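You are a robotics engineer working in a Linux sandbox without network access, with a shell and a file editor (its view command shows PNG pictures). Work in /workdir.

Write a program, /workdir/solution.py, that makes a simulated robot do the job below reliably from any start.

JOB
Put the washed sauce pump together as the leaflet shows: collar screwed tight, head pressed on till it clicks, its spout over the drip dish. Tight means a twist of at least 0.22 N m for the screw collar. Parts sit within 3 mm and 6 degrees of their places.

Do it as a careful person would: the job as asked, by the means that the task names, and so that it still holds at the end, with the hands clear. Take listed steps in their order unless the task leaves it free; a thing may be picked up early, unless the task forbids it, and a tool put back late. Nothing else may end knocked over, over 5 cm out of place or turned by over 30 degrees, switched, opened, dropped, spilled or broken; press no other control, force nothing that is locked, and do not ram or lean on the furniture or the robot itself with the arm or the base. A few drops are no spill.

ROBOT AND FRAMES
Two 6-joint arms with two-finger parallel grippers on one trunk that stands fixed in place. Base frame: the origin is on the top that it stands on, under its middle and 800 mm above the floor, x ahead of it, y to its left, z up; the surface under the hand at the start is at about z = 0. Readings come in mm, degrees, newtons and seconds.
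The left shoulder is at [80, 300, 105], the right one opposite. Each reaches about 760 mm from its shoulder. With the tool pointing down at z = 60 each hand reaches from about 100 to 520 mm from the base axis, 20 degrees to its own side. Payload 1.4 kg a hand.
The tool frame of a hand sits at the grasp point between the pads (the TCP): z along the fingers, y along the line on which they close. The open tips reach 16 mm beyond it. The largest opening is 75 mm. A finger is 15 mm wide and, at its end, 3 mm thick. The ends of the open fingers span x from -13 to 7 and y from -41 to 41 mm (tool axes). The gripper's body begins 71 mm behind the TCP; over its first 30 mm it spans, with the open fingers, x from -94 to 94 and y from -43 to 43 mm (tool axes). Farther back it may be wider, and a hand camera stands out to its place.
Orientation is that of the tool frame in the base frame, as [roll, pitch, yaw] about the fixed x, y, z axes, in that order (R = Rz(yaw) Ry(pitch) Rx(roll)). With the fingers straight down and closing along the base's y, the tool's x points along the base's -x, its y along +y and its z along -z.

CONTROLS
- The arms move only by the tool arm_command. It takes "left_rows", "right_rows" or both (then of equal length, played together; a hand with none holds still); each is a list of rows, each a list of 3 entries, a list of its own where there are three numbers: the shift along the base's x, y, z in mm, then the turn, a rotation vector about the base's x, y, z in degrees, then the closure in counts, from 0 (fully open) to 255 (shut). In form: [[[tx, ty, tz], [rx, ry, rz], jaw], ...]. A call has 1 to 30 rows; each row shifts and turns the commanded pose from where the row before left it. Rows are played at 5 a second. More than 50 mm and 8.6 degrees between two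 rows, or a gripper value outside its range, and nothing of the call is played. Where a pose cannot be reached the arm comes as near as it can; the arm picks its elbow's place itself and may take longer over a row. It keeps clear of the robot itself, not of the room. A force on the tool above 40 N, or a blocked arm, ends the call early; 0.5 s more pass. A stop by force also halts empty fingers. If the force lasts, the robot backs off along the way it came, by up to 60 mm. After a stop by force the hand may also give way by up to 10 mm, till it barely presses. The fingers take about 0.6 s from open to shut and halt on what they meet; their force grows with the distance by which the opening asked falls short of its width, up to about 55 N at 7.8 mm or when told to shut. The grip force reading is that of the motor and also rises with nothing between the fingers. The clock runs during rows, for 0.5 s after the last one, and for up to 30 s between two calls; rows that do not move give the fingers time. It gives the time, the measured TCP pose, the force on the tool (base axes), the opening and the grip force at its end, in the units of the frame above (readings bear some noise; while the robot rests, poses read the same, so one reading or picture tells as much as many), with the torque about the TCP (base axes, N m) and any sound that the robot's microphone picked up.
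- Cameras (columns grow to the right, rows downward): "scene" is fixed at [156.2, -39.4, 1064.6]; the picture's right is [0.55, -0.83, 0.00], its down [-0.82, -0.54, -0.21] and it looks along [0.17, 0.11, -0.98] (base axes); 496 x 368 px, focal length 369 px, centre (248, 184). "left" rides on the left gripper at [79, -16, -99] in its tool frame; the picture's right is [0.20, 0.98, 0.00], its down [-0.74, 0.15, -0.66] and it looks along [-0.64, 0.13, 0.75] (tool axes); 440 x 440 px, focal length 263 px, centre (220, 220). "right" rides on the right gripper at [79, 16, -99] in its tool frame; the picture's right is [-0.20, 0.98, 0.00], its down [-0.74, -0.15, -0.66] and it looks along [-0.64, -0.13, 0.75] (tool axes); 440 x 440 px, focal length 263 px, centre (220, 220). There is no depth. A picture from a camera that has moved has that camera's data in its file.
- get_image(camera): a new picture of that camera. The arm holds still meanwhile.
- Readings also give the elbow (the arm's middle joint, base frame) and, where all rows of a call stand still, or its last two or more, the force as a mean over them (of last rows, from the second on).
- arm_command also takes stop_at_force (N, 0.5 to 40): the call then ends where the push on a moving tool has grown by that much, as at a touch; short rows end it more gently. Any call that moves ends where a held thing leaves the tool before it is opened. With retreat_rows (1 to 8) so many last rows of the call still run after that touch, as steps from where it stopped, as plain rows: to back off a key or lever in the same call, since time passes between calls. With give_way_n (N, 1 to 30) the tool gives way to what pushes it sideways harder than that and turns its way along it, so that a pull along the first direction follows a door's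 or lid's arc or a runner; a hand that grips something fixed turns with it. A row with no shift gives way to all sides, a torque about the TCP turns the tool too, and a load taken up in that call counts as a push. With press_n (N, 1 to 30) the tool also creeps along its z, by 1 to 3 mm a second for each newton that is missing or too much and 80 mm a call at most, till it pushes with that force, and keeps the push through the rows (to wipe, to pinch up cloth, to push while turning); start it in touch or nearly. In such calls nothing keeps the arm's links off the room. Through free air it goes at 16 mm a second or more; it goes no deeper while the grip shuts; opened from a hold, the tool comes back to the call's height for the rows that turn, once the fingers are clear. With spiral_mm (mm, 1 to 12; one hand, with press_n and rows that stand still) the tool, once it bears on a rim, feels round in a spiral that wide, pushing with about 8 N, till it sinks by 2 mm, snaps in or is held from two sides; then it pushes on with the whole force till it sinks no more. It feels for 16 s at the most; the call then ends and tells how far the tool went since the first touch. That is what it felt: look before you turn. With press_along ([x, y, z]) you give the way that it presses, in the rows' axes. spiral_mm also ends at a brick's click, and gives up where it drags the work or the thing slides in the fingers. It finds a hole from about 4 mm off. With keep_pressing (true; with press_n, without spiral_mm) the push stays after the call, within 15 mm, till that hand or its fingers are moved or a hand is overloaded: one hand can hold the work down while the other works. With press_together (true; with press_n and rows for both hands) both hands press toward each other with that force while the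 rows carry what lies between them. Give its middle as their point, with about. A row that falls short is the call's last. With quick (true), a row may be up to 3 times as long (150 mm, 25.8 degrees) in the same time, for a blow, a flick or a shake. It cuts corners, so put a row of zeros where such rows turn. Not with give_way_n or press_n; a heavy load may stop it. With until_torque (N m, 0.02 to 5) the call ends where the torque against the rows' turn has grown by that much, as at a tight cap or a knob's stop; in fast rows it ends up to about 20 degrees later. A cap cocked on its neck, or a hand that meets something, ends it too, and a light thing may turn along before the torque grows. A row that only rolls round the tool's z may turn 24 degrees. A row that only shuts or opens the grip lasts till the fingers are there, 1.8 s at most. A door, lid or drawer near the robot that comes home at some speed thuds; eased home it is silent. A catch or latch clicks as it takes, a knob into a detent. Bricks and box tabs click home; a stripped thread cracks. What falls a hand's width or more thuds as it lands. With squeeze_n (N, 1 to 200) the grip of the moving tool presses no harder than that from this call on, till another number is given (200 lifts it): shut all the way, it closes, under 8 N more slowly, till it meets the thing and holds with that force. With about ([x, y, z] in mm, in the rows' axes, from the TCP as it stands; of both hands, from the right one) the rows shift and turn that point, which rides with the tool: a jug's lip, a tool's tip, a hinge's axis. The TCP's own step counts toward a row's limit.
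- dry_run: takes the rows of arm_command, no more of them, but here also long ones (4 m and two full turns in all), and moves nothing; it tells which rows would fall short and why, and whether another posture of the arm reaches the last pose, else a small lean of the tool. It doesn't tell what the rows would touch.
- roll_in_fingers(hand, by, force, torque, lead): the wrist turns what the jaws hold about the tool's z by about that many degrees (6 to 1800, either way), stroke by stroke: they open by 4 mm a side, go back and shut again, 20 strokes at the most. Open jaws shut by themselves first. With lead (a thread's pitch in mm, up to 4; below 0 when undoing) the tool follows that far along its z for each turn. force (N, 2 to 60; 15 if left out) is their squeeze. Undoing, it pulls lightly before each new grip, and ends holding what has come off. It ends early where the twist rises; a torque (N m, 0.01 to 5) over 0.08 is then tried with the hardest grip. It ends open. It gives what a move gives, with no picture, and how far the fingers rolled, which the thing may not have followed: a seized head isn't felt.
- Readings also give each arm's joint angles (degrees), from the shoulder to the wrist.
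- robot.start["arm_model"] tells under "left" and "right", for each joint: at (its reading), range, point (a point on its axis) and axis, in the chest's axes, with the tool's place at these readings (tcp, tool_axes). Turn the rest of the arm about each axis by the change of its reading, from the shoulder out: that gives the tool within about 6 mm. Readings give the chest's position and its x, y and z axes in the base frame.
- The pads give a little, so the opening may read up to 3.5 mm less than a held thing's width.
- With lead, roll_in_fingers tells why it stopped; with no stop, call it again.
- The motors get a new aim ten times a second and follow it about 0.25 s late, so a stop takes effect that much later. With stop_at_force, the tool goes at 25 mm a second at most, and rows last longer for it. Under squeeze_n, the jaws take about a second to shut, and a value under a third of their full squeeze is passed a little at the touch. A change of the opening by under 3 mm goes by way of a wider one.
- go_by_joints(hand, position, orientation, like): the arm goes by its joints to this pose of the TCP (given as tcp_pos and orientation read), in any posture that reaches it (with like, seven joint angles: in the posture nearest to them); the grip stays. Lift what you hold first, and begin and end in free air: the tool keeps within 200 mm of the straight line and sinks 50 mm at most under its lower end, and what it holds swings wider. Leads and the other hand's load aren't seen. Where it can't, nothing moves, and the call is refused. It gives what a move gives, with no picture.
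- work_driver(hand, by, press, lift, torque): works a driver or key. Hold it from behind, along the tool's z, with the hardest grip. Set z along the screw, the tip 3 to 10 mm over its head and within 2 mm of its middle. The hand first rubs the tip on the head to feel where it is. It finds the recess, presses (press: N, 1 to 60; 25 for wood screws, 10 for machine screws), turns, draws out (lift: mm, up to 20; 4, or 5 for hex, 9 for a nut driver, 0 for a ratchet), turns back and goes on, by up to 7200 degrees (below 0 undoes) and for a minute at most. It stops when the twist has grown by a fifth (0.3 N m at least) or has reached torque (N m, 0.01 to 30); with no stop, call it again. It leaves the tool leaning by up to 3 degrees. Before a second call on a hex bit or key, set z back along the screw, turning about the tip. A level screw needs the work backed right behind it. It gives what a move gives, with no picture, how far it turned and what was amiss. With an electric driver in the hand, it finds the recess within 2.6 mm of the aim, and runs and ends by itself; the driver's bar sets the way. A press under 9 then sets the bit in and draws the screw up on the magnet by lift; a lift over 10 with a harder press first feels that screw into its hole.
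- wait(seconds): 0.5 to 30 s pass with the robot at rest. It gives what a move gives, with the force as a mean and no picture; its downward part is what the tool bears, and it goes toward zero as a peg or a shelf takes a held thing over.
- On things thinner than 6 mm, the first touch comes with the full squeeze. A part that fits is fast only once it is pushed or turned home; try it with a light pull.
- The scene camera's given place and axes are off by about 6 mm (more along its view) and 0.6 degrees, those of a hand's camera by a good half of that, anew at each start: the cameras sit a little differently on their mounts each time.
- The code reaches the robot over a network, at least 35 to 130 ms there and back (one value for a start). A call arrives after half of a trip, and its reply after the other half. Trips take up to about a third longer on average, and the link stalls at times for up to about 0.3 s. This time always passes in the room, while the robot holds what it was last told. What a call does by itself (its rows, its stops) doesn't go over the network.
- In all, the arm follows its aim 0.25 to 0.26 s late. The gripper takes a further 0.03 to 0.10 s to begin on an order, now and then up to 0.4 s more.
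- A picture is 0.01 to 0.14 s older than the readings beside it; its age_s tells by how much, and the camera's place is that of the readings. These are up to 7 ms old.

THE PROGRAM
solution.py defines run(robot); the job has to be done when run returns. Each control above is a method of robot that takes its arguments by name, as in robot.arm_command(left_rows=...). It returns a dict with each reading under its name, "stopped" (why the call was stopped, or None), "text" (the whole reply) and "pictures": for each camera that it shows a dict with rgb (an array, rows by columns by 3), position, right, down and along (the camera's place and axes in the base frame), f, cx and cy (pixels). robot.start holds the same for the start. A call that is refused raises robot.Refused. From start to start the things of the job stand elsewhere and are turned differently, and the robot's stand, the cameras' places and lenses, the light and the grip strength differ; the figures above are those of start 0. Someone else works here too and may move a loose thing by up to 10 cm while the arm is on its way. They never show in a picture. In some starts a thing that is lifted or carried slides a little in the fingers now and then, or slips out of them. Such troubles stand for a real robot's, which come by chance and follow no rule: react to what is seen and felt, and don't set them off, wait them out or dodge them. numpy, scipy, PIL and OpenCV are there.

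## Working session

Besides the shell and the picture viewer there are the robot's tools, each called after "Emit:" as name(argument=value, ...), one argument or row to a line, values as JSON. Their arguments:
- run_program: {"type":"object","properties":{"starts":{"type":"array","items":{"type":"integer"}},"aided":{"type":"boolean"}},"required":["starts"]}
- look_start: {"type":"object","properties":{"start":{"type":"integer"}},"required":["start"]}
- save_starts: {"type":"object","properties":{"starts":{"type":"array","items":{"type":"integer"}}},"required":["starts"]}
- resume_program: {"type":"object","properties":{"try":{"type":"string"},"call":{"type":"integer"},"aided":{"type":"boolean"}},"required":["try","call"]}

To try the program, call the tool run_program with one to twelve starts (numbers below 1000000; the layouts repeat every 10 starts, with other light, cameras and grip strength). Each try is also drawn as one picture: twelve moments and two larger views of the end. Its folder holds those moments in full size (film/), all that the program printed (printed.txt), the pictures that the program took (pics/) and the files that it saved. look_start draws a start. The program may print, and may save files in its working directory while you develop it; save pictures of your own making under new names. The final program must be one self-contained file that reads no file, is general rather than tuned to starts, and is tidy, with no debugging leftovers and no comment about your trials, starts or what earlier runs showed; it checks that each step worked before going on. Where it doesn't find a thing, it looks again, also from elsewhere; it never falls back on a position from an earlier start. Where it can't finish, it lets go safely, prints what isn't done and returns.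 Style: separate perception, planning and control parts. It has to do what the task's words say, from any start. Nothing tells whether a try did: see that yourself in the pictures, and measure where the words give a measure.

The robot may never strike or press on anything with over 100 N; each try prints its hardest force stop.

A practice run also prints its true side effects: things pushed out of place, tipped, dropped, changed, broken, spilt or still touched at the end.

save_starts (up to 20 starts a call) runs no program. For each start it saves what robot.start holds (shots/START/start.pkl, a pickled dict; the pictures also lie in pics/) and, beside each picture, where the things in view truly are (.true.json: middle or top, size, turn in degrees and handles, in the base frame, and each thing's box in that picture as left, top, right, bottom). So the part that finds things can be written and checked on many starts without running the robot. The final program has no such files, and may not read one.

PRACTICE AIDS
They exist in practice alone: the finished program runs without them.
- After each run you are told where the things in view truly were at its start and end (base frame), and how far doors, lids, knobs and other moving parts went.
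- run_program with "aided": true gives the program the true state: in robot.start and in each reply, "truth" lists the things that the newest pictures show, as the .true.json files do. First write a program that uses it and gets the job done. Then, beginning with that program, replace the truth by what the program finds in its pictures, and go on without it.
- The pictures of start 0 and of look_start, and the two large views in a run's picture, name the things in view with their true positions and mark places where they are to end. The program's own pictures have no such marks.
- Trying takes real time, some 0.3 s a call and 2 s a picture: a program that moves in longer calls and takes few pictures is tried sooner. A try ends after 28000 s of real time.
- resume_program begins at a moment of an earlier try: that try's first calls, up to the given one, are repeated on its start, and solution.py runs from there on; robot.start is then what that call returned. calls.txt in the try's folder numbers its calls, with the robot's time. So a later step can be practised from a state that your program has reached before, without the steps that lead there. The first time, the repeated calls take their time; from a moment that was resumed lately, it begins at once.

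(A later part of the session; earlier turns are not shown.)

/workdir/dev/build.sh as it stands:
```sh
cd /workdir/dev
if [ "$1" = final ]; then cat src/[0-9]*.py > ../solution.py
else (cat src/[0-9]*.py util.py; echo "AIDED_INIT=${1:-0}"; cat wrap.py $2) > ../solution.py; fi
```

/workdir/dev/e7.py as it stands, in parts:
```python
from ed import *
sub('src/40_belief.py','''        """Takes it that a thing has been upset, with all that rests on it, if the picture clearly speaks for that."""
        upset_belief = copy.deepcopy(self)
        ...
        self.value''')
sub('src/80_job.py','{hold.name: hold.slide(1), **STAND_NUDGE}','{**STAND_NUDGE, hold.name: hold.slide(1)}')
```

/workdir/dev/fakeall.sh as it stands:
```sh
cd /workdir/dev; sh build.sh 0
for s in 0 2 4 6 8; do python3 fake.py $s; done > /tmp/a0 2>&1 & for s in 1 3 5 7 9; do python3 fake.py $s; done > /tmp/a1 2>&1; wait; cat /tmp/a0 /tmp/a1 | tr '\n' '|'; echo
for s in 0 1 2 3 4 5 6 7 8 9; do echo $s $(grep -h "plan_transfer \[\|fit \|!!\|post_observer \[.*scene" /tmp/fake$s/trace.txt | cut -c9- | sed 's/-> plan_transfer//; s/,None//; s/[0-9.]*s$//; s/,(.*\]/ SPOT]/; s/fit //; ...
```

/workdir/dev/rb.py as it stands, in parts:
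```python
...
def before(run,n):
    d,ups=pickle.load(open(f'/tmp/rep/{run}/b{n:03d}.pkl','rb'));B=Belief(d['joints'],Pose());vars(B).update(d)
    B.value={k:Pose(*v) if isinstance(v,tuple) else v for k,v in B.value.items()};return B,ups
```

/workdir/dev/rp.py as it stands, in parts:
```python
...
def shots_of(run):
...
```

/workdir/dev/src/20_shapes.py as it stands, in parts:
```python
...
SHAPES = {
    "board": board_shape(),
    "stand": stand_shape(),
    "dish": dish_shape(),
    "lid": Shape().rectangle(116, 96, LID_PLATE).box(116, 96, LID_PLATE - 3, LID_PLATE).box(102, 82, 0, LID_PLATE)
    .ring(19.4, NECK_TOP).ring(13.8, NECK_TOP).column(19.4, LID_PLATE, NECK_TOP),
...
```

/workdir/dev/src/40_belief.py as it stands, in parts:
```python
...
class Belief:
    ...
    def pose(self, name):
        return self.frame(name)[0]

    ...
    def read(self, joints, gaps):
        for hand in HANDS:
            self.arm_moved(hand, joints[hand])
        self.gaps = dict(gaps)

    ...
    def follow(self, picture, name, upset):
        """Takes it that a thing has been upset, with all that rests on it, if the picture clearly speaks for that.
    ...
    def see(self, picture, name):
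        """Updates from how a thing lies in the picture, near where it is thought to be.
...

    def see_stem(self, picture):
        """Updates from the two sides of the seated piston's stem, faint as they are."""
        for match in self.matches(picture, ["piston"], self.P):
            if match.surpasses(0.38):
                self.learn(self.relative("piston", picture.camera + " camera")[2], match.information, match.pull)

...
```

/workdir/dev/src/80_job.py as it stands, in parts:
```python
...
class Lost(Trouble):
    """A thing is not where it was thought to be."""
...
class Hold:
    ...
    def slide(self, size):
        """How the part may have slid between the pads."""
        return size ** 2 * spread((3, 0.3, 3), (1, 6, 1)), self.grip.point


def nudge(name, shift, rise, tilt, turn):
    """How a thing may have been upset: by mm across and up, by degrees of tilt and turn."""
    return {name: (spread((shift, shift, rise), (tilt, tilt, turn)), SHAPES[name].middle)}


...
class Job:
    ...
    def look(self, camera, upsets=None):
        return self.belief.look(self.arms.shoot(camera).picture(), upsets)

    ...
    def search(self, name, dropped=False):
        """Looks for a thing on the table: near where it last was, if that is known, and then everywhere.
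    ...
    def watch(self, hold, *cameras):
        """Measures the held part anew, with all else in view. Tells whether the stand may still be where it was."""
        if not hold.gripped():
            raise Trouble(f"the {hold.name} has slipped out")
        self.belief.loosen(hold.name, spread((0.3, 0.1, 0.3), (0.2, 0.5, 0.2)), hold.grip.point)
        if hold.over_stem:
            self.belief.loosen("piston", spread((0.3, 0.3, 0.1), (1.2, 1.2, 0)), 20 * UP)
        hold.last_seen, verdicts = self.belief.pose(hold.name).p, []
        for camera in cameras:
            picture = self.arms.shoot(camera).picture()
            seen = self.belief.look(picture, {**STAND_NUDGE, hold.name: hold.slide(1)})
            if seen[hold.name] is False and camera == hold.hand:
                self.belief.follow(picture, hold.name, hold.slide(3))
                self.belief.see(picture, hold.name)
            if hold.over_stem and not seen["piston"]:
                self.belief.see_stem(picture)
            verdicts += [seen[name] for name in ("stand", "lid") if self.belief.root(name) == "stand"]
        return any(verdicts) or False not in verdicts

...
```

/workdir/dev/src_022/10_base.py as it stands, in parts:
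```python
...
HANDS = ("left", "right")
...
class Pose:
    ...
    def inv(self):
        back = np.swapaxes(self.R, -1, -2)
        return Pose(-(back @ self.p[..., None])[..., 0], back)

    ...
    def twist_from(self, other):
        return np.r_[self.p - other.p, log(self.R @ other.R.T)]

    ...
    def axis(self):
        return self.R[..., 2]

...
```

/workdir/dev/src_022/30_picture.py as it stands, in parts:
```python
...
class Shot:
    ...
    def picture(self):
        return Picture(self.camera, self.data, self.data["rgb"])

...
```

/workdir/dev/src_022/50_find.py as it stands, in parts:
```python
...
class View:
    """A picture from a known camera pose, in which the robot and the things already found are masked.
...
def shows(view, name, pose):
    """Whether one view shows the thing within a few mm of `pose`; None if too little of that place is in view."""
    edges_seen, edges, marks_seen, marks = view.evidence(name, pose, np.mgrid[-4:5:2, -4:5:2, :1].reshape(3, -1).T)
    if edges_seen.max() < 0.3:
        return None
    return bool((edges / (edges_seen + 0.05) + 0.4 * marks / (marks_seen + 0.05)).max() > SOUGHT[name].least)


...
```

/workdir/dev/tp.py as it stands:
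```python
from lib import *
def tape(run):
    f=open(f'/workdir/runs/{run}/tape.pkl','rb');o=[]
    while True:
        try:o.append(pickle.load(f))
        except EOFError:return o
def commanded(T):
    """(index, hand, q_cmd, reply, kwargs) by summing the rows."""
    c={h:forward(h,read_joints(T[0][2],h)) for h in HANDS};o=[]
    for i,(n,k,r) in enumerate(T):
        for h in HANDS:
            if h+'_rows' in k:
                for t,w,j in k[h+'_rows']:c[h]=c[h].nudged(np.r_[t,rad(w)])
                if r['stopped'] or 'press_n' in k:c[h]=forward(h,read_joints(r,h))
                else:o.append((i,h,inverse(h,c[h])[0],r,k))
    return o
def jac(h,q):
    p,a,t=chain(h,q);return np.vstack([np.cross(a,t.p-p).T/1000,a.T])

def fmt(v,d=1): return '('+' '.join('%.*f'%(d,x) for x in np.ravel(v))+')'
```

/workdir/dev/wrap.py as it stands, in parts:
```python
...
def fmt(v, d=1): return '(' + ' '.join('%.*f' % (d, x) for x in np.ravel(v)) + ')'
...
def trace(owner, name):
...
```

```bash
cd /workdir && cat dev/src/30_picture.py; grep -n "def plan_straightening" -A32 dev/src/60_plan.py; cat dev/q2.py
```

```text
# =====================================================================================
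# Perception: edges in pictures
# =====================================================================================

PACKING = np.float32(200)


def packed(image):
    """The image in half the memory."""
    return np.round(image * PACKING).astype(np.int16)


def sample(image, pixels):
    """The values of an image, packed or not, at pixel positions of shape (a, b, 2)."""
    values = cv2.remap(image, np.ascontiguousarray(pixels, np.float32), None, cv2.INTER_LINEAR)
    return values / PACKING if image.dtype == np.int16 else values


def doubled(normals):
    """Directions with their angle doubled, so that both senses of an edge count the same."""
    return np.stack([normals[..., 0] ** 2 - normals[..., 1] ** 2, 2 * normals[..., 0] * normals[..., 1]], -1)


def signature(normals, bright_left):
    """What a picture's field of edges holds where an edge with these normals lies."""
    sided = 0.5 * bright_left[:, None]
    return np.hstack([(1 - sided) * doubled(normals), -sided * normals]).astype(np.float32)


def blueness(rgb):
    """About 0.4 on the board, 0 on anything grey and below -0.4 on red, whatever the colour cast."""
    red, green, blue = cv2.GaussianBlur(rgb.astype(np.float32), (0, 0), 0.7).transpose(2, 0, 1)
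    tint = (green + blue - 2 * red) / (green + blue + 30)
    return tint - np.median(tint[np.abs(tint) < 0.18])


@dataclass
class Shot:
    """A picture as it came, with the arms' readings at the time."""
    camera: str
    data: dict
    joints: dict
    gaps: dict

    def picture(self):
        return Picture(self.camera, self.data, self.data["rgb"])

    def board_picture(self):
        """A picture in which nothing shows but the board's blue."""
        blue = np.clip(blueness(self.data["rgb"]) / 0.14 - 1, 0, 1)
        return Picture(self.camera, self.data, np.dstack([60 + 120 * blue] * 3))


class Picture:
    """A camera's picture, with what is needed to find edges in it."""

    def __init__(self, camera, data, rgb):
        self.camera, self.rgb, self.f = camera, rgb, data["f"]
        self.centre = np.array([data["cx"], data["cy"]]) - 0.5
        vivid = np.clip(3 * rgb.astype(np.float32) - 2 * rgb.mean(-1, np.float32, keepdims=True), 0, 400)
        tone = cv2.GaussianBlur((vivid / 255) ** 0.6 * 255, (0, 0), 0.7)
        gx, gy = (cv2.Sobel(tone, cv2.CV_32F, *d, scale=1 / 8) for d in ((1, 0), (0, 1)))
        xx, yy, xy = (gx ** 2).mean(-1), (gy ** 2).mean(-1), (gx * gy).mean(-1)
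        strength = np.sqrt((xx + yy + np.hypot(xx - yy, 2 * xy)) / 2)
        self.faint = float(np.clip(2.2 * np.percentile(strength, 20), 1.2, 4.0))
        angle = np.arctan2(2 * xy, xx - yy) / 2
        across = np.dstack([np.cos(angle), np.sin(angle)])
        grid = np.indices(strength.shape, np.float32)[::-1].transpose(1, 2, 0)
        crest = (strength >= sample(strength, grid + across)) & (strength > sample(strength, grid - across))
        weight = crest * strength ** 2 / (strength ** 2 + (1.6 * self.faint) ** 2)
        brighter = across * np.sign(across[..., 0] * gx.sum(-1) + across[..., 1] * gy.sum(-1))[..., None]
        self.gx, self.gy = packed(gx), packed(gy)
        self.crests = packed(np.dstack([doubled(across), brighter]) * weight[..., None])

    def likeness(self, look):
        """How much each pixel has of one of the looks that tell the things apart, from 0 to 1."""
        blue, grey = blueness(self.rgb), self.rgb.mean(-1, np.float32)
        light, plain = grey / np.percentile(grey, 95), np.clip(2 - np.abs(blue) / 0.13, 0, 1)
        glint = cv2.morphologyEx(light, cv2.MORPH_TOPHAT, np.ones((5, 5), np.uint8))
        return {"plain": plain, "red": np.clip(-blue / 0.25 - 1, 0, 1),
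                "dark": plain * np.clip(3 - light / 0.2, 0, 1), "white": plain * np.clip(light / 0.2 - 2, 0, 1),
                "glinting": np.clip(cv2.GaussianBlur(glint * plain, (0, 0), 1.8) / 0.07, 0, 1)}[look]

    @lru_cache(maxsize=6)
    def field(self, blur):
        """Thin edges, as doubled directions and as directions to their brighter side, smeared to peak at about 1."""
        return cv2.GaussianBlur(self.crests * np.float32(2.4 * blur / PACKING), (0, 0), blur)

    def project(self, local):
        """Pixels of points in the camera's frame."""
        return local[..., :2] / np.maximum(local[..., 2:], 1) * self.f + self.centre

    def inside(self, local, border=3):
        height, width = self.rgb.shape[:2]
        pixels = self.project(local)
        return (local[..., 2] > 25) & (pixels > border).all(-1) & (pixels < (width - border, height - border)).all(-1)

    def normals(self, local, tangents):
        along = unit(self.project(local + 0.1 * tangents) - self.project(local))
        return np.stack([-along[..., 1], along[..., 0]], -1)

    def nearest_edges(self, pixels, normals, bright_left, reach):
        """How far along each normal the best edge lies, and whether there is one."""
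        steps = np.arange(-reach - 0.5, reach + 0.6, 0.5)
        track = pixels[:, None] + normals[:, None] * steps[:, None]
        gx, gy = sample(self.gx, track), sample(self.gy, track)
        nx, ny = normals[:, :1, None], normals[:, 1:, None]
        rise = gx * nx + gy * ny
        across, along = np.sqrt((rise ** 2).mean(-1)), np.sqrt(((gy * nx - gx * ny) ** 2).mean(-1))
        before, here, after = across[:, :-2], across[:, 1:-1], across[:, 2:]
        peak = (here >= before) & (here > after) & (here > self.faint) & (here > 1.8 * along[:, 1:-1])
        peak &= ~bright_left[:, None] | (rise[:, 1:-1].sum(-1) < 0)
        merit = peak * np.sqrt(np.minimum(here, 12)) * np.exp(-0.5 * (steps[1:-1] / (0.6 * reach)) ** 2)
        best = np.arange(len(pixels)), merit.argmax(1)
        bend = np.minimum(before[best] - 2 * here[best] + after[best], -1e-6)
        found = merit[best] > 0
        return found * (steps[1:-1][best[1]] + 0.25 * (before[best] - after[best]) / bend), found


@dataclass
class Match:
    """How a thing lies in a picture, as a twist from where it was expected."""
    twist: np.ndarray
    information: np.ndarray
    pull: np.ndarray
    support: float
    pinned: float
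    count: int

    def surpasses(self, support):
        """Whether more of the outline fits than chance would add to that share."""
        return self.support > support + 1.5 / self.count ** 0.8


class Outline:
    """The edge points of a thing that a camera should see. Twists turn them about `pivot`, else about its origin."""

    def __init__(self, picture, camera, shape, pose, blockers, pivot=None):
        self.picture, self.camera, self.pivot = picture, camera, pose.p if pivot is None else pivot
        eye = pose.local(camera.p)
        points, tangents, edge, bright_left = shape.outline(eye)
        local = camera.local(pose(points))
        way = np.cumsum(np.minimum(norm(np.diff(picture.project(local), axis=0, prepend=0), axis=1), 1.5))
        seen = (np.diff(way // 1.5, prepend=-1) > 0) & picture.inside(local) & ~shape.hides(points, eye, -0.4)
        for other, at, margin in blockers:
            if seen.any():
                seen[seen] = ~other.hides(at.local(pose(points[seen])), at.local(camera.p), margin)
        self.points, self.tangents = pose(points[seen]) - self.pivot, tangents[seen] @ pose.R.T
        self.edge, self.bright_left = edge[seen], bright_left[seen]

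    def __len__(self):
        return len(self.points)

    def place(self, twist):
        """Pixels, normals and depths, and how the pixels move with a further twist."""
        pose = Pose(self.pivot).nudged(twist)
        arm = self.points @ pose.R.T
        local = self.camera.local(arm + pose.p)
        normals = self.picture.normals(local, self.tangents @ pose.R.T @ self.camera.R)
        depth = np.maximum(local[:, 2], 1)
        slope = np.concatenate([np.broadcast_to(np.eye(2), (len(arm), 2, 2)),
                                -local[:, :2, None] / depth[:, None, None]], 2)
        slope = slope @ self.camera.R.T * (self.picture.f / depth)[:, None, None]
        motion = np.concatenate([slope, np.cross(arm[:, None], slope)], 2)
        return self.picture.project(local), normals, depth, motion

    def edges(self, twist, reach):
        """For each point: its normal, how it moves along it, how far off the picture's edge is, and its weight."""
        pixels, normals, depth, motion = self.place(twist)
        offset, found = self.picture.nearest_edges(pixels, normals, self.bright_left, reach)
        sharing = np.minimum(np.bincount(self.edge)[self.edge], 14)
        trust = found / (0.5 ** 2 + sharing * (0.2 ** 2 + (0.15 * self.picture.f / depth) ** 2))
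        return normals, np.einsum("ni,nij->nj", normals, motion), offset, trust


def search_twist(outlines, root):
    """The twist, within a spread of root @ root.T, that lays the outlines best on their pictures' edges."""
    stride = max(1, sum(map(len, outlines)) // (70 + 40 * len(outlines)))
    placed = [[values[::stride] for values in outline.place(np.zeros(6))] for outline in outlines]
    across = np.vstack([np.einsum("ni,nij->nj", normals, motion) for _, normals, _, motion in placed]) @ root
    _, sizes, modes = np.linalg.svd(across / np.sqrt(len(across)), full_matrices=False)
    modes, sizes = root @ modes[sizes > 0.5].T, sizes[sizes > 0.5]
    if not len(sizes):
        return np.zeros(6)
    random, count = np.random.default_rng(0), int(np.clip(12 * np.prod(np.maximum(sizes, 1)), 200, 4000))
    guesses = np.vstack([0 * sizes, 1.3 * random.standard_normal((count, len(sizes)))])
    for blur, keep, step in ((2.5, 24, 1.5), (1.5, 10, 0.7), (0.9, 1, 0)):
        merit = -0.008 * (guesses ** 2).sum(1)
        for outline, (pixels, normals, _, motion) in zip(outlines, placed):
            moved = pixels[:, None] + (motion @ modes @ guesses.T).transpose(0, 2, 1)
            wanted = signature(normals, outline.bright_left[::stride])
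            merit += np.einsum("nkc,nc->k", sample(outline.picture.field(blur), moved), wanted) / len(across)
        best = guesses[np.argsort(-merit)[:keep]]
        jitter = random.standard_normal((25 * keep, len(sizes))) * np.minimum(step / sizes, 0.7)
        guesses = np.vstack([best, np.repeat(best, 25, 0) + jitter])
    return modes @ best[0]


def fit_outlines(outlines, covariance, tolerance=0.9):
    """Lays one thing's outlines on their pictures' edges, given the spread of where the thing may be."""
    values, vectors = np.linalg.eigh(covariance)
    root = vectors * np.sqrt(np.maximum(values, 1e-12))
    twist = search_twist(outlines, root)
    for reach in (3.0, 2.0, 1.5 * tolerance / 0.9):
        normals, J, offset, trust = map(np.concatenate, zip(*(outline.edges(twist, reach) for outline in outlines)))
        wanted = offset + J @ twist
        for _ in range(3):
            weight = trust / (1 + ((wanted - J @ twist) / (0.35 * reach)) ** 2)
            information, pull = J.T @ (J * weight[:, None]), J.T @ (weight * wanted)
            twist = root @ np.linalg.solve(np.eye(6) + root.T @ information @ root, root.T @ pull)
    good = (trust > 0) & (np.abs(wanted - J @ twist) < tolerance)
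    pinned = np.linalg.eigvalsh(normals[good].T @ normals[good])[0]
    return Match(twist, information, pull, good.mean(), pinned, len(good))
234:def plan_straightening(belief):
235-    """The swing about the piston's foot that has the spout face the dish and sets the piston upright.
236-
237-    It goes only so far that the head, which may have clicked on aslant, stays about level.
238-    """
239-    lid, head = belief.pose("lid"), belief.pose("head")
240-    foot = lid(np.add(PARTS["barrel"].seat, PARTS["piston"].seat))
241-    upright = swing(unit(head.p - foot), lid.axis)
242-    slant = log(swing(lid.axis, upright @ head.axis))
243-    levelling = exp(-max(norm(slant) - rad(3), 0) * unit(slant))
244-    return Pose(foot, exp(-seat_error(belief, "head")[2] * lid.axis) @ levelling @ upright) @ Pose(-foot)
245-
246-
247-@dataclass
248-class Grasp:
249-    merit: float = -np.inf
250-    hand: str = None
251-    grip: Grip = None
252-    tool: Pose = None
253-
254-
255-def grasp_poses(grip):
256-    """Tool poses in the part's frame, by lean and heading."""
257-    R = tool_axes(HEADINGS[None], LEANS[:, None])
258-    return grip.frame @ Pose(grip.height * UP - R @ (grip.pad_x, 0, grip.bite), R)
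259-
260-
261-@lru_cache(maxsize=None)
262-def grasp_merits(name, grip):
263-    """Rates the grasps on the part alone: only the pads may touch it, and a spout should be out of the way."""
264-    tools, balls = grasp_poses(grip), hand_balls(round(grip.width + 3))
265-    fit = (SHAPES[name].distance(tools(balls[:, :3])) - balls[:, 3]).min(-1) > -0.5
266-    fit &= (grip.across[0] <= np.abs(np.cos(HEADINGS))) & (np.abs(np.cos(HEADINGS)) <= grip.across[1])
from rb import *
run='027_start84';S={s.n:s for s in shots_of(run)}
for n in (313,315,321,324,325,328,336,339,347):
    B,ups=before(run,n);pic=S[n].picture()
    out=[]
    for size in (0,1,2,3):
        U=copy.deepcopy(B)
        if B.parent['head'] in HANDS: U.loosen('head',size**2*spread((3,.3,3),(1,6,1)),27.5*UP)
        else: U.loosen('head',size**2*spread((4,4,.5),(.5,.5,4)) if size<2 else spread(4,4*size),SHAPES['head'].middle)
        for m in B.matches(pic,['head'],U.P): out.append('%.2f/%d %s'%(m.support,m.count,fmt(np.r_[m.twist[:3],np.degrees(m.twist[3:])],0)))
    print(n,S[n].camera[0],' | '.join(out))
```

```bash
cd /workdir/dev && cat rb.py && cat replay.py && grep -n "confirm \[head" -A3 ../runs/027_start8*/trace.txt | grep -v "^--" | cut -c1-210 | head -60
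```

```text
from rp import *
def before(run,n):
    d,ups=pickle.load(open(f'/tmp/rep/{run}/b{n:03d}.pkl','rb'));B=Belief(d['joints'],Pose());vars(B).update(d)
    B.value={k:Pose(*v) if isinstance(v,tuple) else v for k,v in B.value.items()};return B,ups
"""replay.py RUN: runs the try's own program on its tape; saves the belief before each look to /tmp/rep/RUN/n.pkl."""
import sys,os,pickle,cv2,numpy as np,copy
run=sys.argv[1];d='/workdir/runs/'+run;out='/tmp/rep/'+run;os.makedirs(out,exist_ok=True);os.chdir(out)
T=[];f=open(d+'/tape.pkl','rb')
while True:
    try:T.append(pickle.load(f))
    except EOFError:break
def full(n):
    r=dict(T[n][2]);r['pictures']={c:dict(p,rgb=np.ascontiguousarray(cv2.imread(f'{d}/raw/{n:03d}_{c}.png')[...,::-1])) if os.path.exists(f'{d}/raw/{n:03d}_{c}.png') else p for c,p in r['pictures'].items()};return r
class R:
    class Refused(Exception):pass
    def __init__(s):s.n=0;s.start=full(0)
    def __getattr__(s,name):
        def call(**k):
            s.n+=1
            if s.n>=len(T) or T[s.n][0]!=name: print('diverged at',s.n);os._exit(0)
            return full(s.n)
        return call
import types;M=types.ModuleType('sol');sys.modules['sol']=M;exec(open(d+'/solution.py').read(),M.__dict__)
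look0=M.Belief.look
def look(B,pic,upsets=None):
    if M.Dev.job and B is M.Dev.job.belief and not M.Dev.quiet:
        pickle.dump((vars(B)|{'value':{k:(v.p,v.R) if isinstance(v,M.Pose) else v for k,v in B.value.items()}},upsets),open('%s/b%03d.pkl'%(out,M.Dev.job.robot.n),'wb'))
    return look0(B,pic,upsets)
M.Belief.look=look
M.run(R())
```

```bash
cd /workdir/dev && ls /tmp/rep/ && grep -n "take" ../runs/027_start84/trace.txt | cut -c1-160 | tail -6; n=$(grep -n "take.*head" ../runs/027_start84/trace.txt | head -1 | cut -d: -f1); sed -n "$n,+28p" ../runs/027_start84/trace.txt | cut -c1-230
```

```text
026_start63
027_start84
180: 94  207  take barrel right m14.3 w37 b6 lean-43
240:121  259  take ball right m10.0 w14 b12 lean-43
294:144  304  take spring right m15.6 w18 b6 lean-24
352:169  353  take piston left m14.7 w10 b4 lean-43
413:197  410  take collar right m14.0 w52 b9 lean-30
587:310  654  take head left m12.6 w39 b4 lean-50
310  654  take head left m12.6 w39 b4 lean-50
311  658   . r 16 at (245.0 -396.5 281.3) lag (0.1 0.9 -1.7) (-0.1 -0.1 0.1) F (0.5 0.4 -0.7) T (-0.02 -0.01 0.02) gap 73.7 0.0   
312  662   . l 15 at (322.1 265.2 119.9) lag (-0.5 0.7 5.1) (-0.6 -0.3 -0.5) F (0.2 0.0 1.4) T (-0.01 0.01 -0.02) gap 61.1 0.1   
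313  662   look l head:NO
313  662   shows head True
314  665   . l 14 at (331.9 283.7 93.4) lag (-1.5 -0.5 2.8) (-0.3 -0.1 -0.6) F (-1.1 0.2 -1.2) T (-0.01 -0.01 -0.03) gap 61.1 0.1   
315  665   look l head:NO
315  665   shows head True
316  668   . l 10 at (339.3 299.8 73.9) lag (-1.3 2.3 0.2) (0.1 0.3 0.0) F (1.5 0.8 0.1) T (-0.05 0.01 -0.03) gap 61.1 0.1   
317  670   . l 6 at (341.3 297.4 73.2) lag (-0.1 1.4 -1.0) (0.2 0.2 0.1) F (0.7 -0.9 -0.1) T (0.03 0.05 0.02) gap 61.1 0.0   
318  671   . l 6 at (340.7 298.2 74.3) lag (-0.3 2.1 -0.9) (0.2 0.2 0.1) F (-0.5 -0.4 -0.7) T (0.03 0.02 0.00) gap 61.1 0.0   
319  674   . l 5 at (340.9 298.1 74.7) lag (-0.1 2.0 -0.5) (0.2 0.2 0.3) F (-1.2 0.3 -0.1) T (-0.02 -0.04 0.01) gap 37.5 52.3   
319  674  lift head 45.00
320  676   . l 11 at (340.1 296.9 117.7) lag (-0.8 0.9 -2.5) (0.1 0.2 0.1) F (-2.7 2.1 -1.5) T (-0.09 -0.02 -0.06) gap 37.5 52.6   
320  676  -> lift None head 
321  676  look l head:NO
321  676  UPSET head (-3.1 -0.6 6.0) (0.5 -8.0 -0.7)
321  676  insert head
321  676   bring head stand (0.0 32.0 152.0)(0.0 0.0)0 13 0 1
322  682    . l 24 at (304.8 -135.1 263.0) lag (0.8 3.4 -1.1) (0.1 -0.0 0.5) F (-1.1 1.5 -2.5) T (0.00 -0.05 0.04) gap 37.5 52.3   
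322  682   -> bring None head@(-0.5 -3.7 31.0)(-0.1 -0.0)0 
322  682   post_observer head@(-0.5 -3.7 31.0)(-0.1 -0.0)0 13 0
322  682    plan_view right head . . .
323  685    . r 11 at (228.7 -232.3 292.2) lag (0.7 -1.6 0.9) (0.0 -0.1 -0.5) F (0.0 -1.0 1.3) T (-0.06 0.03 -0.03) gap 73.7 0.1   
323  685   -> post_observer [left,right] head@(-0.4 -3.7 31.0)(-0.1 -0.0)0 
324  685   look l lid:0.88/42 head:0.58/106 pist:0.68/34 coll:0.92/76
325  685   look r boar:0.67/83 lid:0.89/45 head:NO pist:NO coll:0.81/96
325  685   enter head@(0.4 -2.6 31.0)(-0.0 -0.1)0 13 0 [left,right]
325  685    align head@(0.4 -2.6 31.0)(-0.0 -0.1)0 20.00 [left,right]
```

```bash
cd /workdir/dev && nproc && free -g | head -2 && time (ls ../runs | grep '^027_start' | grep -v 84 | xargs -P 3 -I{} sh -c 'timeout 500 python3 replay.py {} > /tmp/rep_{}.log 2>&1'); tail -qn1 /tmp/rep_027*.log; for s in 80 81 82 83 84 85 86 87 88 89; do echo $s $(ls /tmp/rep/027_start$s/b*.pkl | wc -l); done; cat rp.py
```

```text
2
               total        used        free      shared  buff/cache   available
Mem:               3           0           3           0           0           3
Still running in the background as job /tmp/bash_jobs.1000/17ed303c5d38 (pid 32590).
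```

```bash
cd /workdir/dev; cat rp.py; for s in 80 81 82 83 84 85 86 87 88 89; do echo $s $(ls /tmp/rep/027_start$s/b*.pkl 2>/dev/null| wc -l); done; tail -n1 /tmp/rep_027*.log
```

```text
"""Loads the shots of a full run from its tape."""
from tp import *
import glob
def shots_of(run):
    T=tape(run);o=[];last=T[0][2];truth={}
    def pic(n,c,r):
        im=cv2.imread(f"/workdir/runs/{run}/raw/{n:03d}_{c}.png") if os.path.exists(f"/workdir/runs/{run}/raw/{n:03d}_{c}.png") else None
        return dict(r["pictures"][c],rgb=None if im is None else np.ascontiguousarray(im[...,::-1]))
    for n,(name,k,r) in enumerate(T):
        if 'left_tcp_pos' in r: last=r
        for x in r.get('truth',[]):
            if x['name'] in TN: truth[TN[x['name']]]=x
        if name in('get_image','start'):
            for c in r['pictures']:
                s=Shot(c,pic(n,c,r),{h:read_joints(last,h) for h in HANDS},{h:last[h+'_finger_gap'] for h in HANDS});s.n=n;s.truth=dict(truth);o.append(s)
    return o
def fresh(shots):
    sc=[s for s in shots if s.camera=='scene'][0];B=Belief(sc.joints,given_camera(sc.data))
    for s in shots[:3]:
        if s.camera in HANDS: B.see_fingers(s.picture())
    return B
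def belief_at(run,n):
    d=pickle.load(open(glob.glob(f'/workdir/runs/{run}/ov/{n:03d}_*.pkl')[0],'rb'));B=Belief(d['joints'],Pose())
    for k in ('joints','gaps','slot','parent'): setattr(B,k,d[k])
    B.value={k:Pose(*v) if isinstance(v,tuple) else v for k,v in d['value'].items()};m=max(s.stop for s in B.slot.values());B.P=np.zeros((m,m));B.seen=d['seen'];return B
def errs(B):
    for h in HANDS:
        e=B.value[h];c=B.value[h+' camera'].twist_from(MOUNT[h])
        print('  ',h[0],'off',fmt(np.degrees(e[OFFSET])),'sag',fmt(np.degrees(e[SAG]),2),'base',fmt(e[BASE][:3]),fmt(np.degrees(e[BASE][3:])),'tip',fmt(e[TIP][:3]),'cam',fmt(c[:3]),fmt(np.degrees(c[3:])))
80 101
81 109
82 103
83 102
84 114
85 106
86 109
87 0
88 0
89 0
==> /tmp/rep_027_start80.log <==

==> /tmp/rep_027_start81.log <==

==> /tmp/rep_027_start82.log <==

==> /tmp/rep_027_start83.log <==

==> /tmp/rep_027_start85.log <==

==> /tmp/rep_027_start86.log <==

==> /tmp/rep_027_start87.log <==

==> /tmp/rep_027_start88.log <==
```

```bash
cd /workdir/dev && cat > q3.py <<'E'
from rb import *
import re
for st in sys.argv[1:]:
    run='027_start'+st;S={s.n:s for s in shots_of(run)}
    L=open(f'/workdir/runs/{run}/trace.txt').read().split('\n');ns=[];on=0
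    for l in L:
        if re.search(r'\d+ +take head',l): on=2
        elif on and ' look ' in l: ns.append(int(l.split()[0]));on-=1
    for n in ns:
        if not os.path.exists(f'/tmp/rep/{run}/b{n:03d}.pkl'): continue
        B,ups=before(run,n);pic=S[n].picture();p0=B.pose('head')
        seen=B.look(pic,ups)['head'];o='%s %d first %s'%(st,n,seen and '%.2f/%d'%(seen.support,seen.count))
        if not seen:
            B.follow(pic,'head',nudge('head',4,4,8,8)['head']);seen=B.see(pic,'head');o+='  wide %s'%(seen and '%.2f/%d'%(seen.support,seen.count))
        p=B.pose('head');t=p.twist_from(p0);print(o,'moved',fmt(p(SHAPES['head'].middle)-p0(SHAPES['head'].middle)),fmt(np.degrees(t[3:])),'tilt %.1f'%np.degrees(np.arccos(p.axis[2])))
E
python3 q3.py 80 81 82 83 84 85 86
```

```text
80 294 first 0.68/111 moved (-0.1 -0.1 0.1) (0.1 0.1 0.1) tilt 2.2
80 296 first 0.80/112 moved (-0.3 0.2 0.1) (0.0 0.1 0.0) tilt 2.1
81 334 first 0.73/113 moved (-0.5 0.0 -0.1) (0.1 -0.0 -0.1) tilt 1.7
81 336 first 0.81/114 moved (0.2 0.1 -0.0) (-0.0 0.0 -0.1) tilt 1.6
82 329 first 0.62/113 moved (-0.0 -0.1 -0.1) (-0.1 0.2 0.1) tilt 1.3
82 331 first 0.62/104 moved (0.0 0.0 0.0) (-0.1 0.1 0.0) tilt 1.1
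83 318 first 0.71/114 moved (-0.0 -0.0 0.2) (-0.0 0.0 0.1) tilt 1.8
83 320 first 0.71/114 moved (-0.2 -0.1 0.1) (-0.2 0.1 0.0) tilt 1.8
83 345 first 0.71/121 moved (-0.7 0.4 0.1) (0.1 0.0 -0.4) tilt 72.2
83 347 first 0.63/121 moved (-0.1 0.1 -0.2) (0.5 -0.2 0.0) tilt 72.0
83 355 first 0.73/71 moved (-0.2 0.4 0.1) (0.3 0.1 0.2) tilt 42.3
83 357 first 0.64/72 moved (-0.1 -0.1 0.1) (0.0 -0.2 0.1) tilt 42.3
83 378 first 0.79/107 moved (-0.8 -0.9 0.3) (0.1 0.4 0.3) tilt 2.2
83 380 first 0.66/103 moved (-0.3 -0.1 -0.1) (0.1 0.1 0.1) tilt 2.4
83 397 first 0.88/112 moved (0.1 -1.4 -0.4) (-0.3 -0.5 0.2) tilt 2.7
83 399 first 0.81/113 moved (0.0 -0.0 0.3) (-0.2 0.0 -0.1) tilt 2.9
84 313 first False  wide 0.87/116 moved (-1.3 -0.4 -3.9) (1.6 -5.4 -3.8) tilt 2.8
84 315 first False  wide 0.68/113 moved (-1.0 0.3 -4.8) (-0.2 -5.5 -2.9) tilt 4.0
85 323 first 0.75/109 moved (-0.0 -0.7 -0.3) (0.2 0.3 -0.2) tilt 4.2
85 325 first 0.62/102 moved (0.2 -0.3 0.2) (0.2 -0.1 -0.0) tilt 4.1
86 333 first 0.75/111 moved (-0.4 -0.3 -0.0) (-0.1 0.1 -0.1) tilt 2.1
86 335 first 0.76/112 moved (-0.0 -0.3 0.2) (-0.3 0.4 -1.7) tilt 1.3
```

```bash
cd /workdir/dev && python3 - <<'E'
p='src/40_belief.py';s=open(p).read()
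s=s.replace('''    def see_stem(self, picture):''','''    def see_upset(self, picture, name, upset):
        """The same for a thing that does not show where it was, and may have been upset by so much."""
        self.follow(picture, name, upset)
        return self.see(picture, name)

    def see_stem(self, picture):''')
open(p,'w').write(s)
p='src/80_job.py';s=open(p).read()
a='''            if seen[hold.name] is False and camera == hold.hand:
                self.belief.follow(picture, hold.name, hold.slide(3))
                self.belief.see(picture, hold.name)
'''
b='''            if seen[hold.name] is False and camera in (HANDS if hold.name == "head" else [hold.hand]):
                self.belief.see_upset(picture, hold.name, hold.slide(3))
'''
assert a in s;s=s.replace(a,b)
a='''        if not belief.look(picture, nudge(name, 4, 0.5, 0.5, 4))[name] and name != self.found_unmoved and \\
                shows(View(picture, belief, name), name, belief.pose(name)) is False:
            raise Lost(name)
'''
b='''        seen = belief.look(picture, nudge(name, 4, 0.5, 0.5, 4))[name]
        if seen is False and name == "head":
            seen = belief.see_upset(picture, name, nudge(name, 4, 4, 8, 8)[name])
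        if not seen and name != self.found_unmoved and \\
                shows(View(picture, belief, name), name, belief.pose(name)) is False:
            raise Lost(name)
'''
assert a in s;s=s.replace(a,b)
open(p,'w').write(s)
E
cat /tmp/bash_jobs.1000/17ed303c5d38/rc; python3 q3.py 87 88 89
```

```text
cat: /tmp/bash_jobs.1000/17ed303c5d38/rc: No such file or directory
```

```bash
cd /workdir/dev && cat > q4.py <<'E'
from rb import *
import re
for st in sys.argv[1:]:
    run='027_start'+st;S={s.n:s for s in shots_of(run)}
    for f in sorted(glob.glob(f'/tmp/rep/{run}/b*.pkl')):
        n=int(f[-7:-4]);B,ups=before(run,n)
        if B.parent.get('head') not in HANDS or not ups or 'head' not in ups or n not in S: continue
        pic=S[n].picture();p0=B.pose('lid').inv()@B.pose('head');own=B.parent['head']==pic.camera
        seen=B.look(pic,ups)['head'];o='%s %d %s %s'%(st,n,'own' if own else 'OBS',seen and '%.2f/%d'%(seen.support,seen.count))
        if seen is False:
            seen=B.see_upset(pic,'head',(9*ups['head'][0],ups['head'][1]));o+='  wide %s'%(seen and '%.2f/%d'%(seen.support,seen.count))
        p=B.pose('lid').inv()@B.pose('head');t=p.twist_from(p0)
        if not own or 'wide' in o: print(o,'moved',fmt(t[:3]),fmt(np.degrees(t[3:])),'at',fmt(p.p))
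E
timeout 550 python3 q4.py 80 81 82 83 84 85 86
```

```text
80 304 OBS 0.87/75 moved (2.0 2.1 -0.3) (1.2 -1.6 1.0) at (4.9 -0.0 93.4)
80 307 OBS 0.65/74 moved (0.5 0.7 0.0) (0.1 -0.4 -0.3) at (-0.3 0.7 78.8)
80 316 OBS 0.70/71 moved (0.6 0.9 0.1) (0.3 -0.4 -0.5) at (0.2 -1.3 62.7)
80 319 OBS 0.85/68 moved (1.2 1.2 -0.3) (1.8 -1.6 1.0) at (-0.5 -0.8 62.5)
80 322 OBS 0.70/73 moved (0.3 0.4 -0.0) (0.2 -0.3 -0.3) at (0.4 -0.0 63.0)
81 345 OBS 0.77/47 moved (-0.3 -0.3 0.1) (-0.1 0.0 -0.1) at (-0.4 0.1 95.5)
81 348 OBS 0.81/43 moved (-1.0 -2.0 -0.5) (-4.0 2.0 0.0) at (-2.5 -1.2 81.9)
81 357 OBS 0.84/44 moved (-1.5 -2.5 -0.6) (-4.2 2.4 -0.1) at (-0.3 -0.4 62.0)
81 360 OBS 0.88/43 moved (-1.7 -2.9 -0.7) (-4.1 2.4 -0.0) at (-1.7 -2.4 62.1)
81 363 OBS 0.84/44 moved (-1.6 -2.6 -0.4) (-4.5 2.7 -0.1) at (-0.1 0.8 62.3)
82 340 OBS 0.88/64 moved (-0.0 0.7 0.2) (0.0 -0.0 -0.1) at (2.2 1.6 96.2)
82 343 OBS 0.71/72 moved (-0.0 -0.0 -0.0) (0.2 0.1 -0.0) at (0.3 -1.5 84.6)
82 352 OBS 0.66/70 moved (-0.0 -0.1 0.1) (0.0 -0.1 -0.0) at (-0.6 -0.5 62.5)
83 355 OBS 0.73/71 moved (-0.5 0.3 0.1) (0.2 0.2 0.2) at (-44.8 208.4 5.8)
83 357 OBS 0.64/72 moved (0.1 -0.1 -0.0) (0.1 -0.2 0.1) at (-44.5 208.5 5.8)
84 324 own False  wide 0.63/106 moved (-5.0 2.7 1.0) (0.9 3.1 -1.7) at (-3.7 6.3 93.8)
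84 325 OBS False  wide 0.81/67 moved (-4.1 2.8 0.7) (-1.3 3.7 -5.8) at (-2.9 5.6 93.8)
84 328 OBS False  wide 0.82/60 moved (-3.8 2.8 0.7) (-1.1 3.3 -5.1) at (-3.8 5.3 81.8)
84 336 OBS False  wide 0.87/62 moved (-4.1 2.9 0.9) (-1.0 3.7 -5.1) at (-1.5 3.6 83.9)
84 339 OBS False  wide 0.82/57 moved (-4.1 2.8 1.4) (-1.0 3.7 -4.9) at (-1.7 2.5 81.0)
84 347 OBS False  wide 0.92/60 moved (-4.1 2.7 1.0) (-0.9 3.6 -4.4) at (-3.9 4.4 83.9)
84 350 OBS False  wide 0.87/61 moved (-3.9 2.5 0.9) (-0.7 3.8 -4.2) at (-2.3 4.7 83.5)
84 360 OBS False  wide 0.69/51 moved (-3.6 3.5 0.5) (0.2 2.2 -5.0) at (1.3 1.3 62.1)
84 363 OBS 0.73/49 moved (-3.5 4.0 0.7) (2.8 2.1 2.7) at (-1.9 2.4 63.0)
84 366 OBS False  wide 0.73/45 moved (-3.0 2.6 0.1) (0.4 1.5 -4.2) at (-2.5 2.1 62.9)
85 333 OBS 0.61/54 moved (-2.1 -0.8 0.7) (0.9 0.9 2.4) at (-1.6 0.6 93.8)
85 336 OBS 0.61/46 moved (-0.3 -0.2 0.1) (0.0 0.4 -0.0) at (0.5 -1.3 81.0)
85 345 OBS False  wide False moved (0.0 -0.1 -0.0) (0.1 -0.1 -0.0) at (1.3 0.3 62.2)
86 343 OBS 0.70/77 moved (-0.8 1.2 0.3) (0.1 0.1 0.4) at (1.1 2.1 94.3)
86 346 OBS 0.57/76 moved (-0.3 0.3 -0.1) (0.3 0.3 0.0) at (-0.3 -0.2 81.2)
86 355 OBS 0.75/75 moved (-1.6 3.8 0.9) (1.6 0.9 2.7) at (1.3 -1.9 62.5)
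86 358 OBS 0.69/77 moved (-1.0 2.3 0.5) (1.4 0.7 2.0) at (-0.1 0.9 62.6)
```

```bash
cd /workdir/dev && cat /tmp/bash_jobs.1000/17ed303c5d38/rc; pgrep -fa replay.py | head; timeout 280 python3 q4.py 87 88 89; timeout 100 python3 q3.py 87 88 89
```

```text
32599 xargs -P 3 -I{} sh -c timeout 500 python3 replay.py {} > /tmp/rep_{}.log 2>&1
32618 sh -c timeout 500 python3 replay.py 027_start83 > /tmp/rep_027_start83.log 2>&1
32619 timeout 500 python3 replay.py 027_start83
32639 sh -c timeout 500 python3 replay.py 027_start88 > /tmp/rep_027_start88.log 2>&1
32640 timeout 500 python3 replay.py 027_start88
32746 sh -c timeout 500 python3 replay.py 027_start89 > /tmp/rep_027_start89.log 2>&1
32747 timeout 500 python3 replay.py 027_start89
87 324 OBS False  wide False moved (0.1 0.0 -0.0) (-0.0 0.0 -0.1) at (0.4 0.4 93.6)
87 327 OBS 0.74/68 moved (-0.7 0.3 0.5) (0.8 0.1 0.6) at (-1.8 -1.4 82.9)
87 337 OBS False  wide False moved (-0.0 -0.0 -0.0) (0.0 -0.0 -0.0) at (-1.1 -1.4 62.7)
87 340 OBS 0.65/65 moved (-0.1 0.1 0.0) (0.0 -0.0 -0.0) at (0.1 -0.4 63.1)
87 312 first 0.82/112 moved (-0.1 0.1 0.1) (-0.3 0.1 -0.1) tilt 1.3
87 314 first 0.81/111 moved (0.1 -0.2 0.1) (-0.2 0.0 -0.0) tilt 1.4cat: /tmp/bash_jobs.1000/17ed303c5d38/rc: No such file or directory
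```

```bash
kill -- -$(cat /tmp/bash_jobs.1000/17ed303c5d38/pid); cd /workdir/dev && sh fakeall.sh 2>&1 | cut -c1-420
```

```text
0 t 521 pics 110 calls 275 cpu 29|2 t 553 pics 115 calls 292 cpu 37|4 t 509 pics 110 calls 275 cpu 29|6 t 547 pics 115 calls 292 cpu 39|8 t 502 pics 110 calls 272 cpu 37|1 t 543 pics 115 calls 290 cpu 42|3 t 540 pics 115 calls 291 cpu 37|5 t 558 pics 115 calls 293 cpu 41|7 t 542 pics 115 calls 292 cpu 34|9 t 544 pics 115 calls 292 cpu 45|
0 dish [L m13.8 -30] !! NoWay the R camera has no view of that NOOBS lid [L m11.0 -43] barrel [R m11.3 -70] ball [R m13.7 -24] spring [L m14.5 -43] piston [R m14.9 -30] collar [R m13.7 -24] collar head [L m14.0 -50] head
1 dish [L m13.9 -10 SPOT] [R m14.1 -30] lid [L m14.5 -30] barrel [R m14.8 -36] ball [R m13.7 -24] spring [L m15.4 -30] piston [R m15.5 -30] collar [L m14.3 -30] !! NoWay the R camera has no view of that NOOBS collar head [R m11.6 -50] head
2 dish [L m14.4 -10 SPOT] [R m14.4 -30] lid [L m13.5 -43] barrel [R m13.2 -50] ball [R m13.8 -24] spring [R m15.8 -24] piston [R m14.9 -36] collar [R m14.1 -30] collar head [R m9.0 -50] head
3 dish [L m16.0 -10 SPOT] [R m14.4 -30] lid [L m14.3 -30] barrel [R m14.3 -43] ball [R m14.2 -24] spring [R m15.4 -30] piston [L m14.7 -43] collar [R m14.3 -30] collar head [R m14.0 -50] head
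4 dish [L m13.6 -24] lid [L m14.2 -36] barrel [R m14.3 -43] ball [L m10.4 -36] spring [R m15.6 -24] piston [L m14.7 -43] collar [R m14.1 -30] collar head [L m12.1 -43] head
5 dish [L m14.6 -10 SPOT] [R m14.4 -30] lid [R m12.5 -36] barrel [R m14.8 -36] ball [R m13.3 -30] spring [L m12.7 -50] piston [R m15.5 -30] collar [R m14.0 -30] collar head [R m13.3 -36] head
6 dish [L m13.1 -10 SPOT] [R m14.4 -30] lid [R m14.5 -30] barrel [R m14.8 -36] ball [L m8.8 -43] spring [R m15.6 -24] piston [R m15.2 -36] collar [R m14.0 -30] collar head [R m14.6 -43] head
7 dish [L m15.3 -10 SPOT] [L m14.4 -30] lid [R m14.2 -36] barrel [R m14.8 -36] ball [R m13.9 -24] spring [R m15.8 -24] piston [L m13.0 -60] collar [R m14.5 -30] collar head [R m12.8 -50] head
8 dish [L m9.5 -24] !! NoWay the R camera has no view of that NOOBS lid [L m14.5 -30] barrel [R m14.8 -36] ball [L m12.6 -36] spring [R m13.0 -50] piston [R m15.3 -30] collar [R m12.2 -36] collar head [R m14.7 -43] head
9 dish [R m12.6 -30 SPOT] [R m14.4 -30] lid [L m14.5 -30] barrel [R m14.8 -36] ball [L m11.6 -30] spring [R m15.4 -30] piston [R m15.2 -36] collar [L m13.8 -36] !! NoWay the R camera has no view of that NOOBS collar head [R m14.7 -43] head
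```

```bash
cd /workdir/dev && sh build.sh 0 && cp -r src src_028 && wc -l ../solution.py
```

```text
2670 ../solution.py
```

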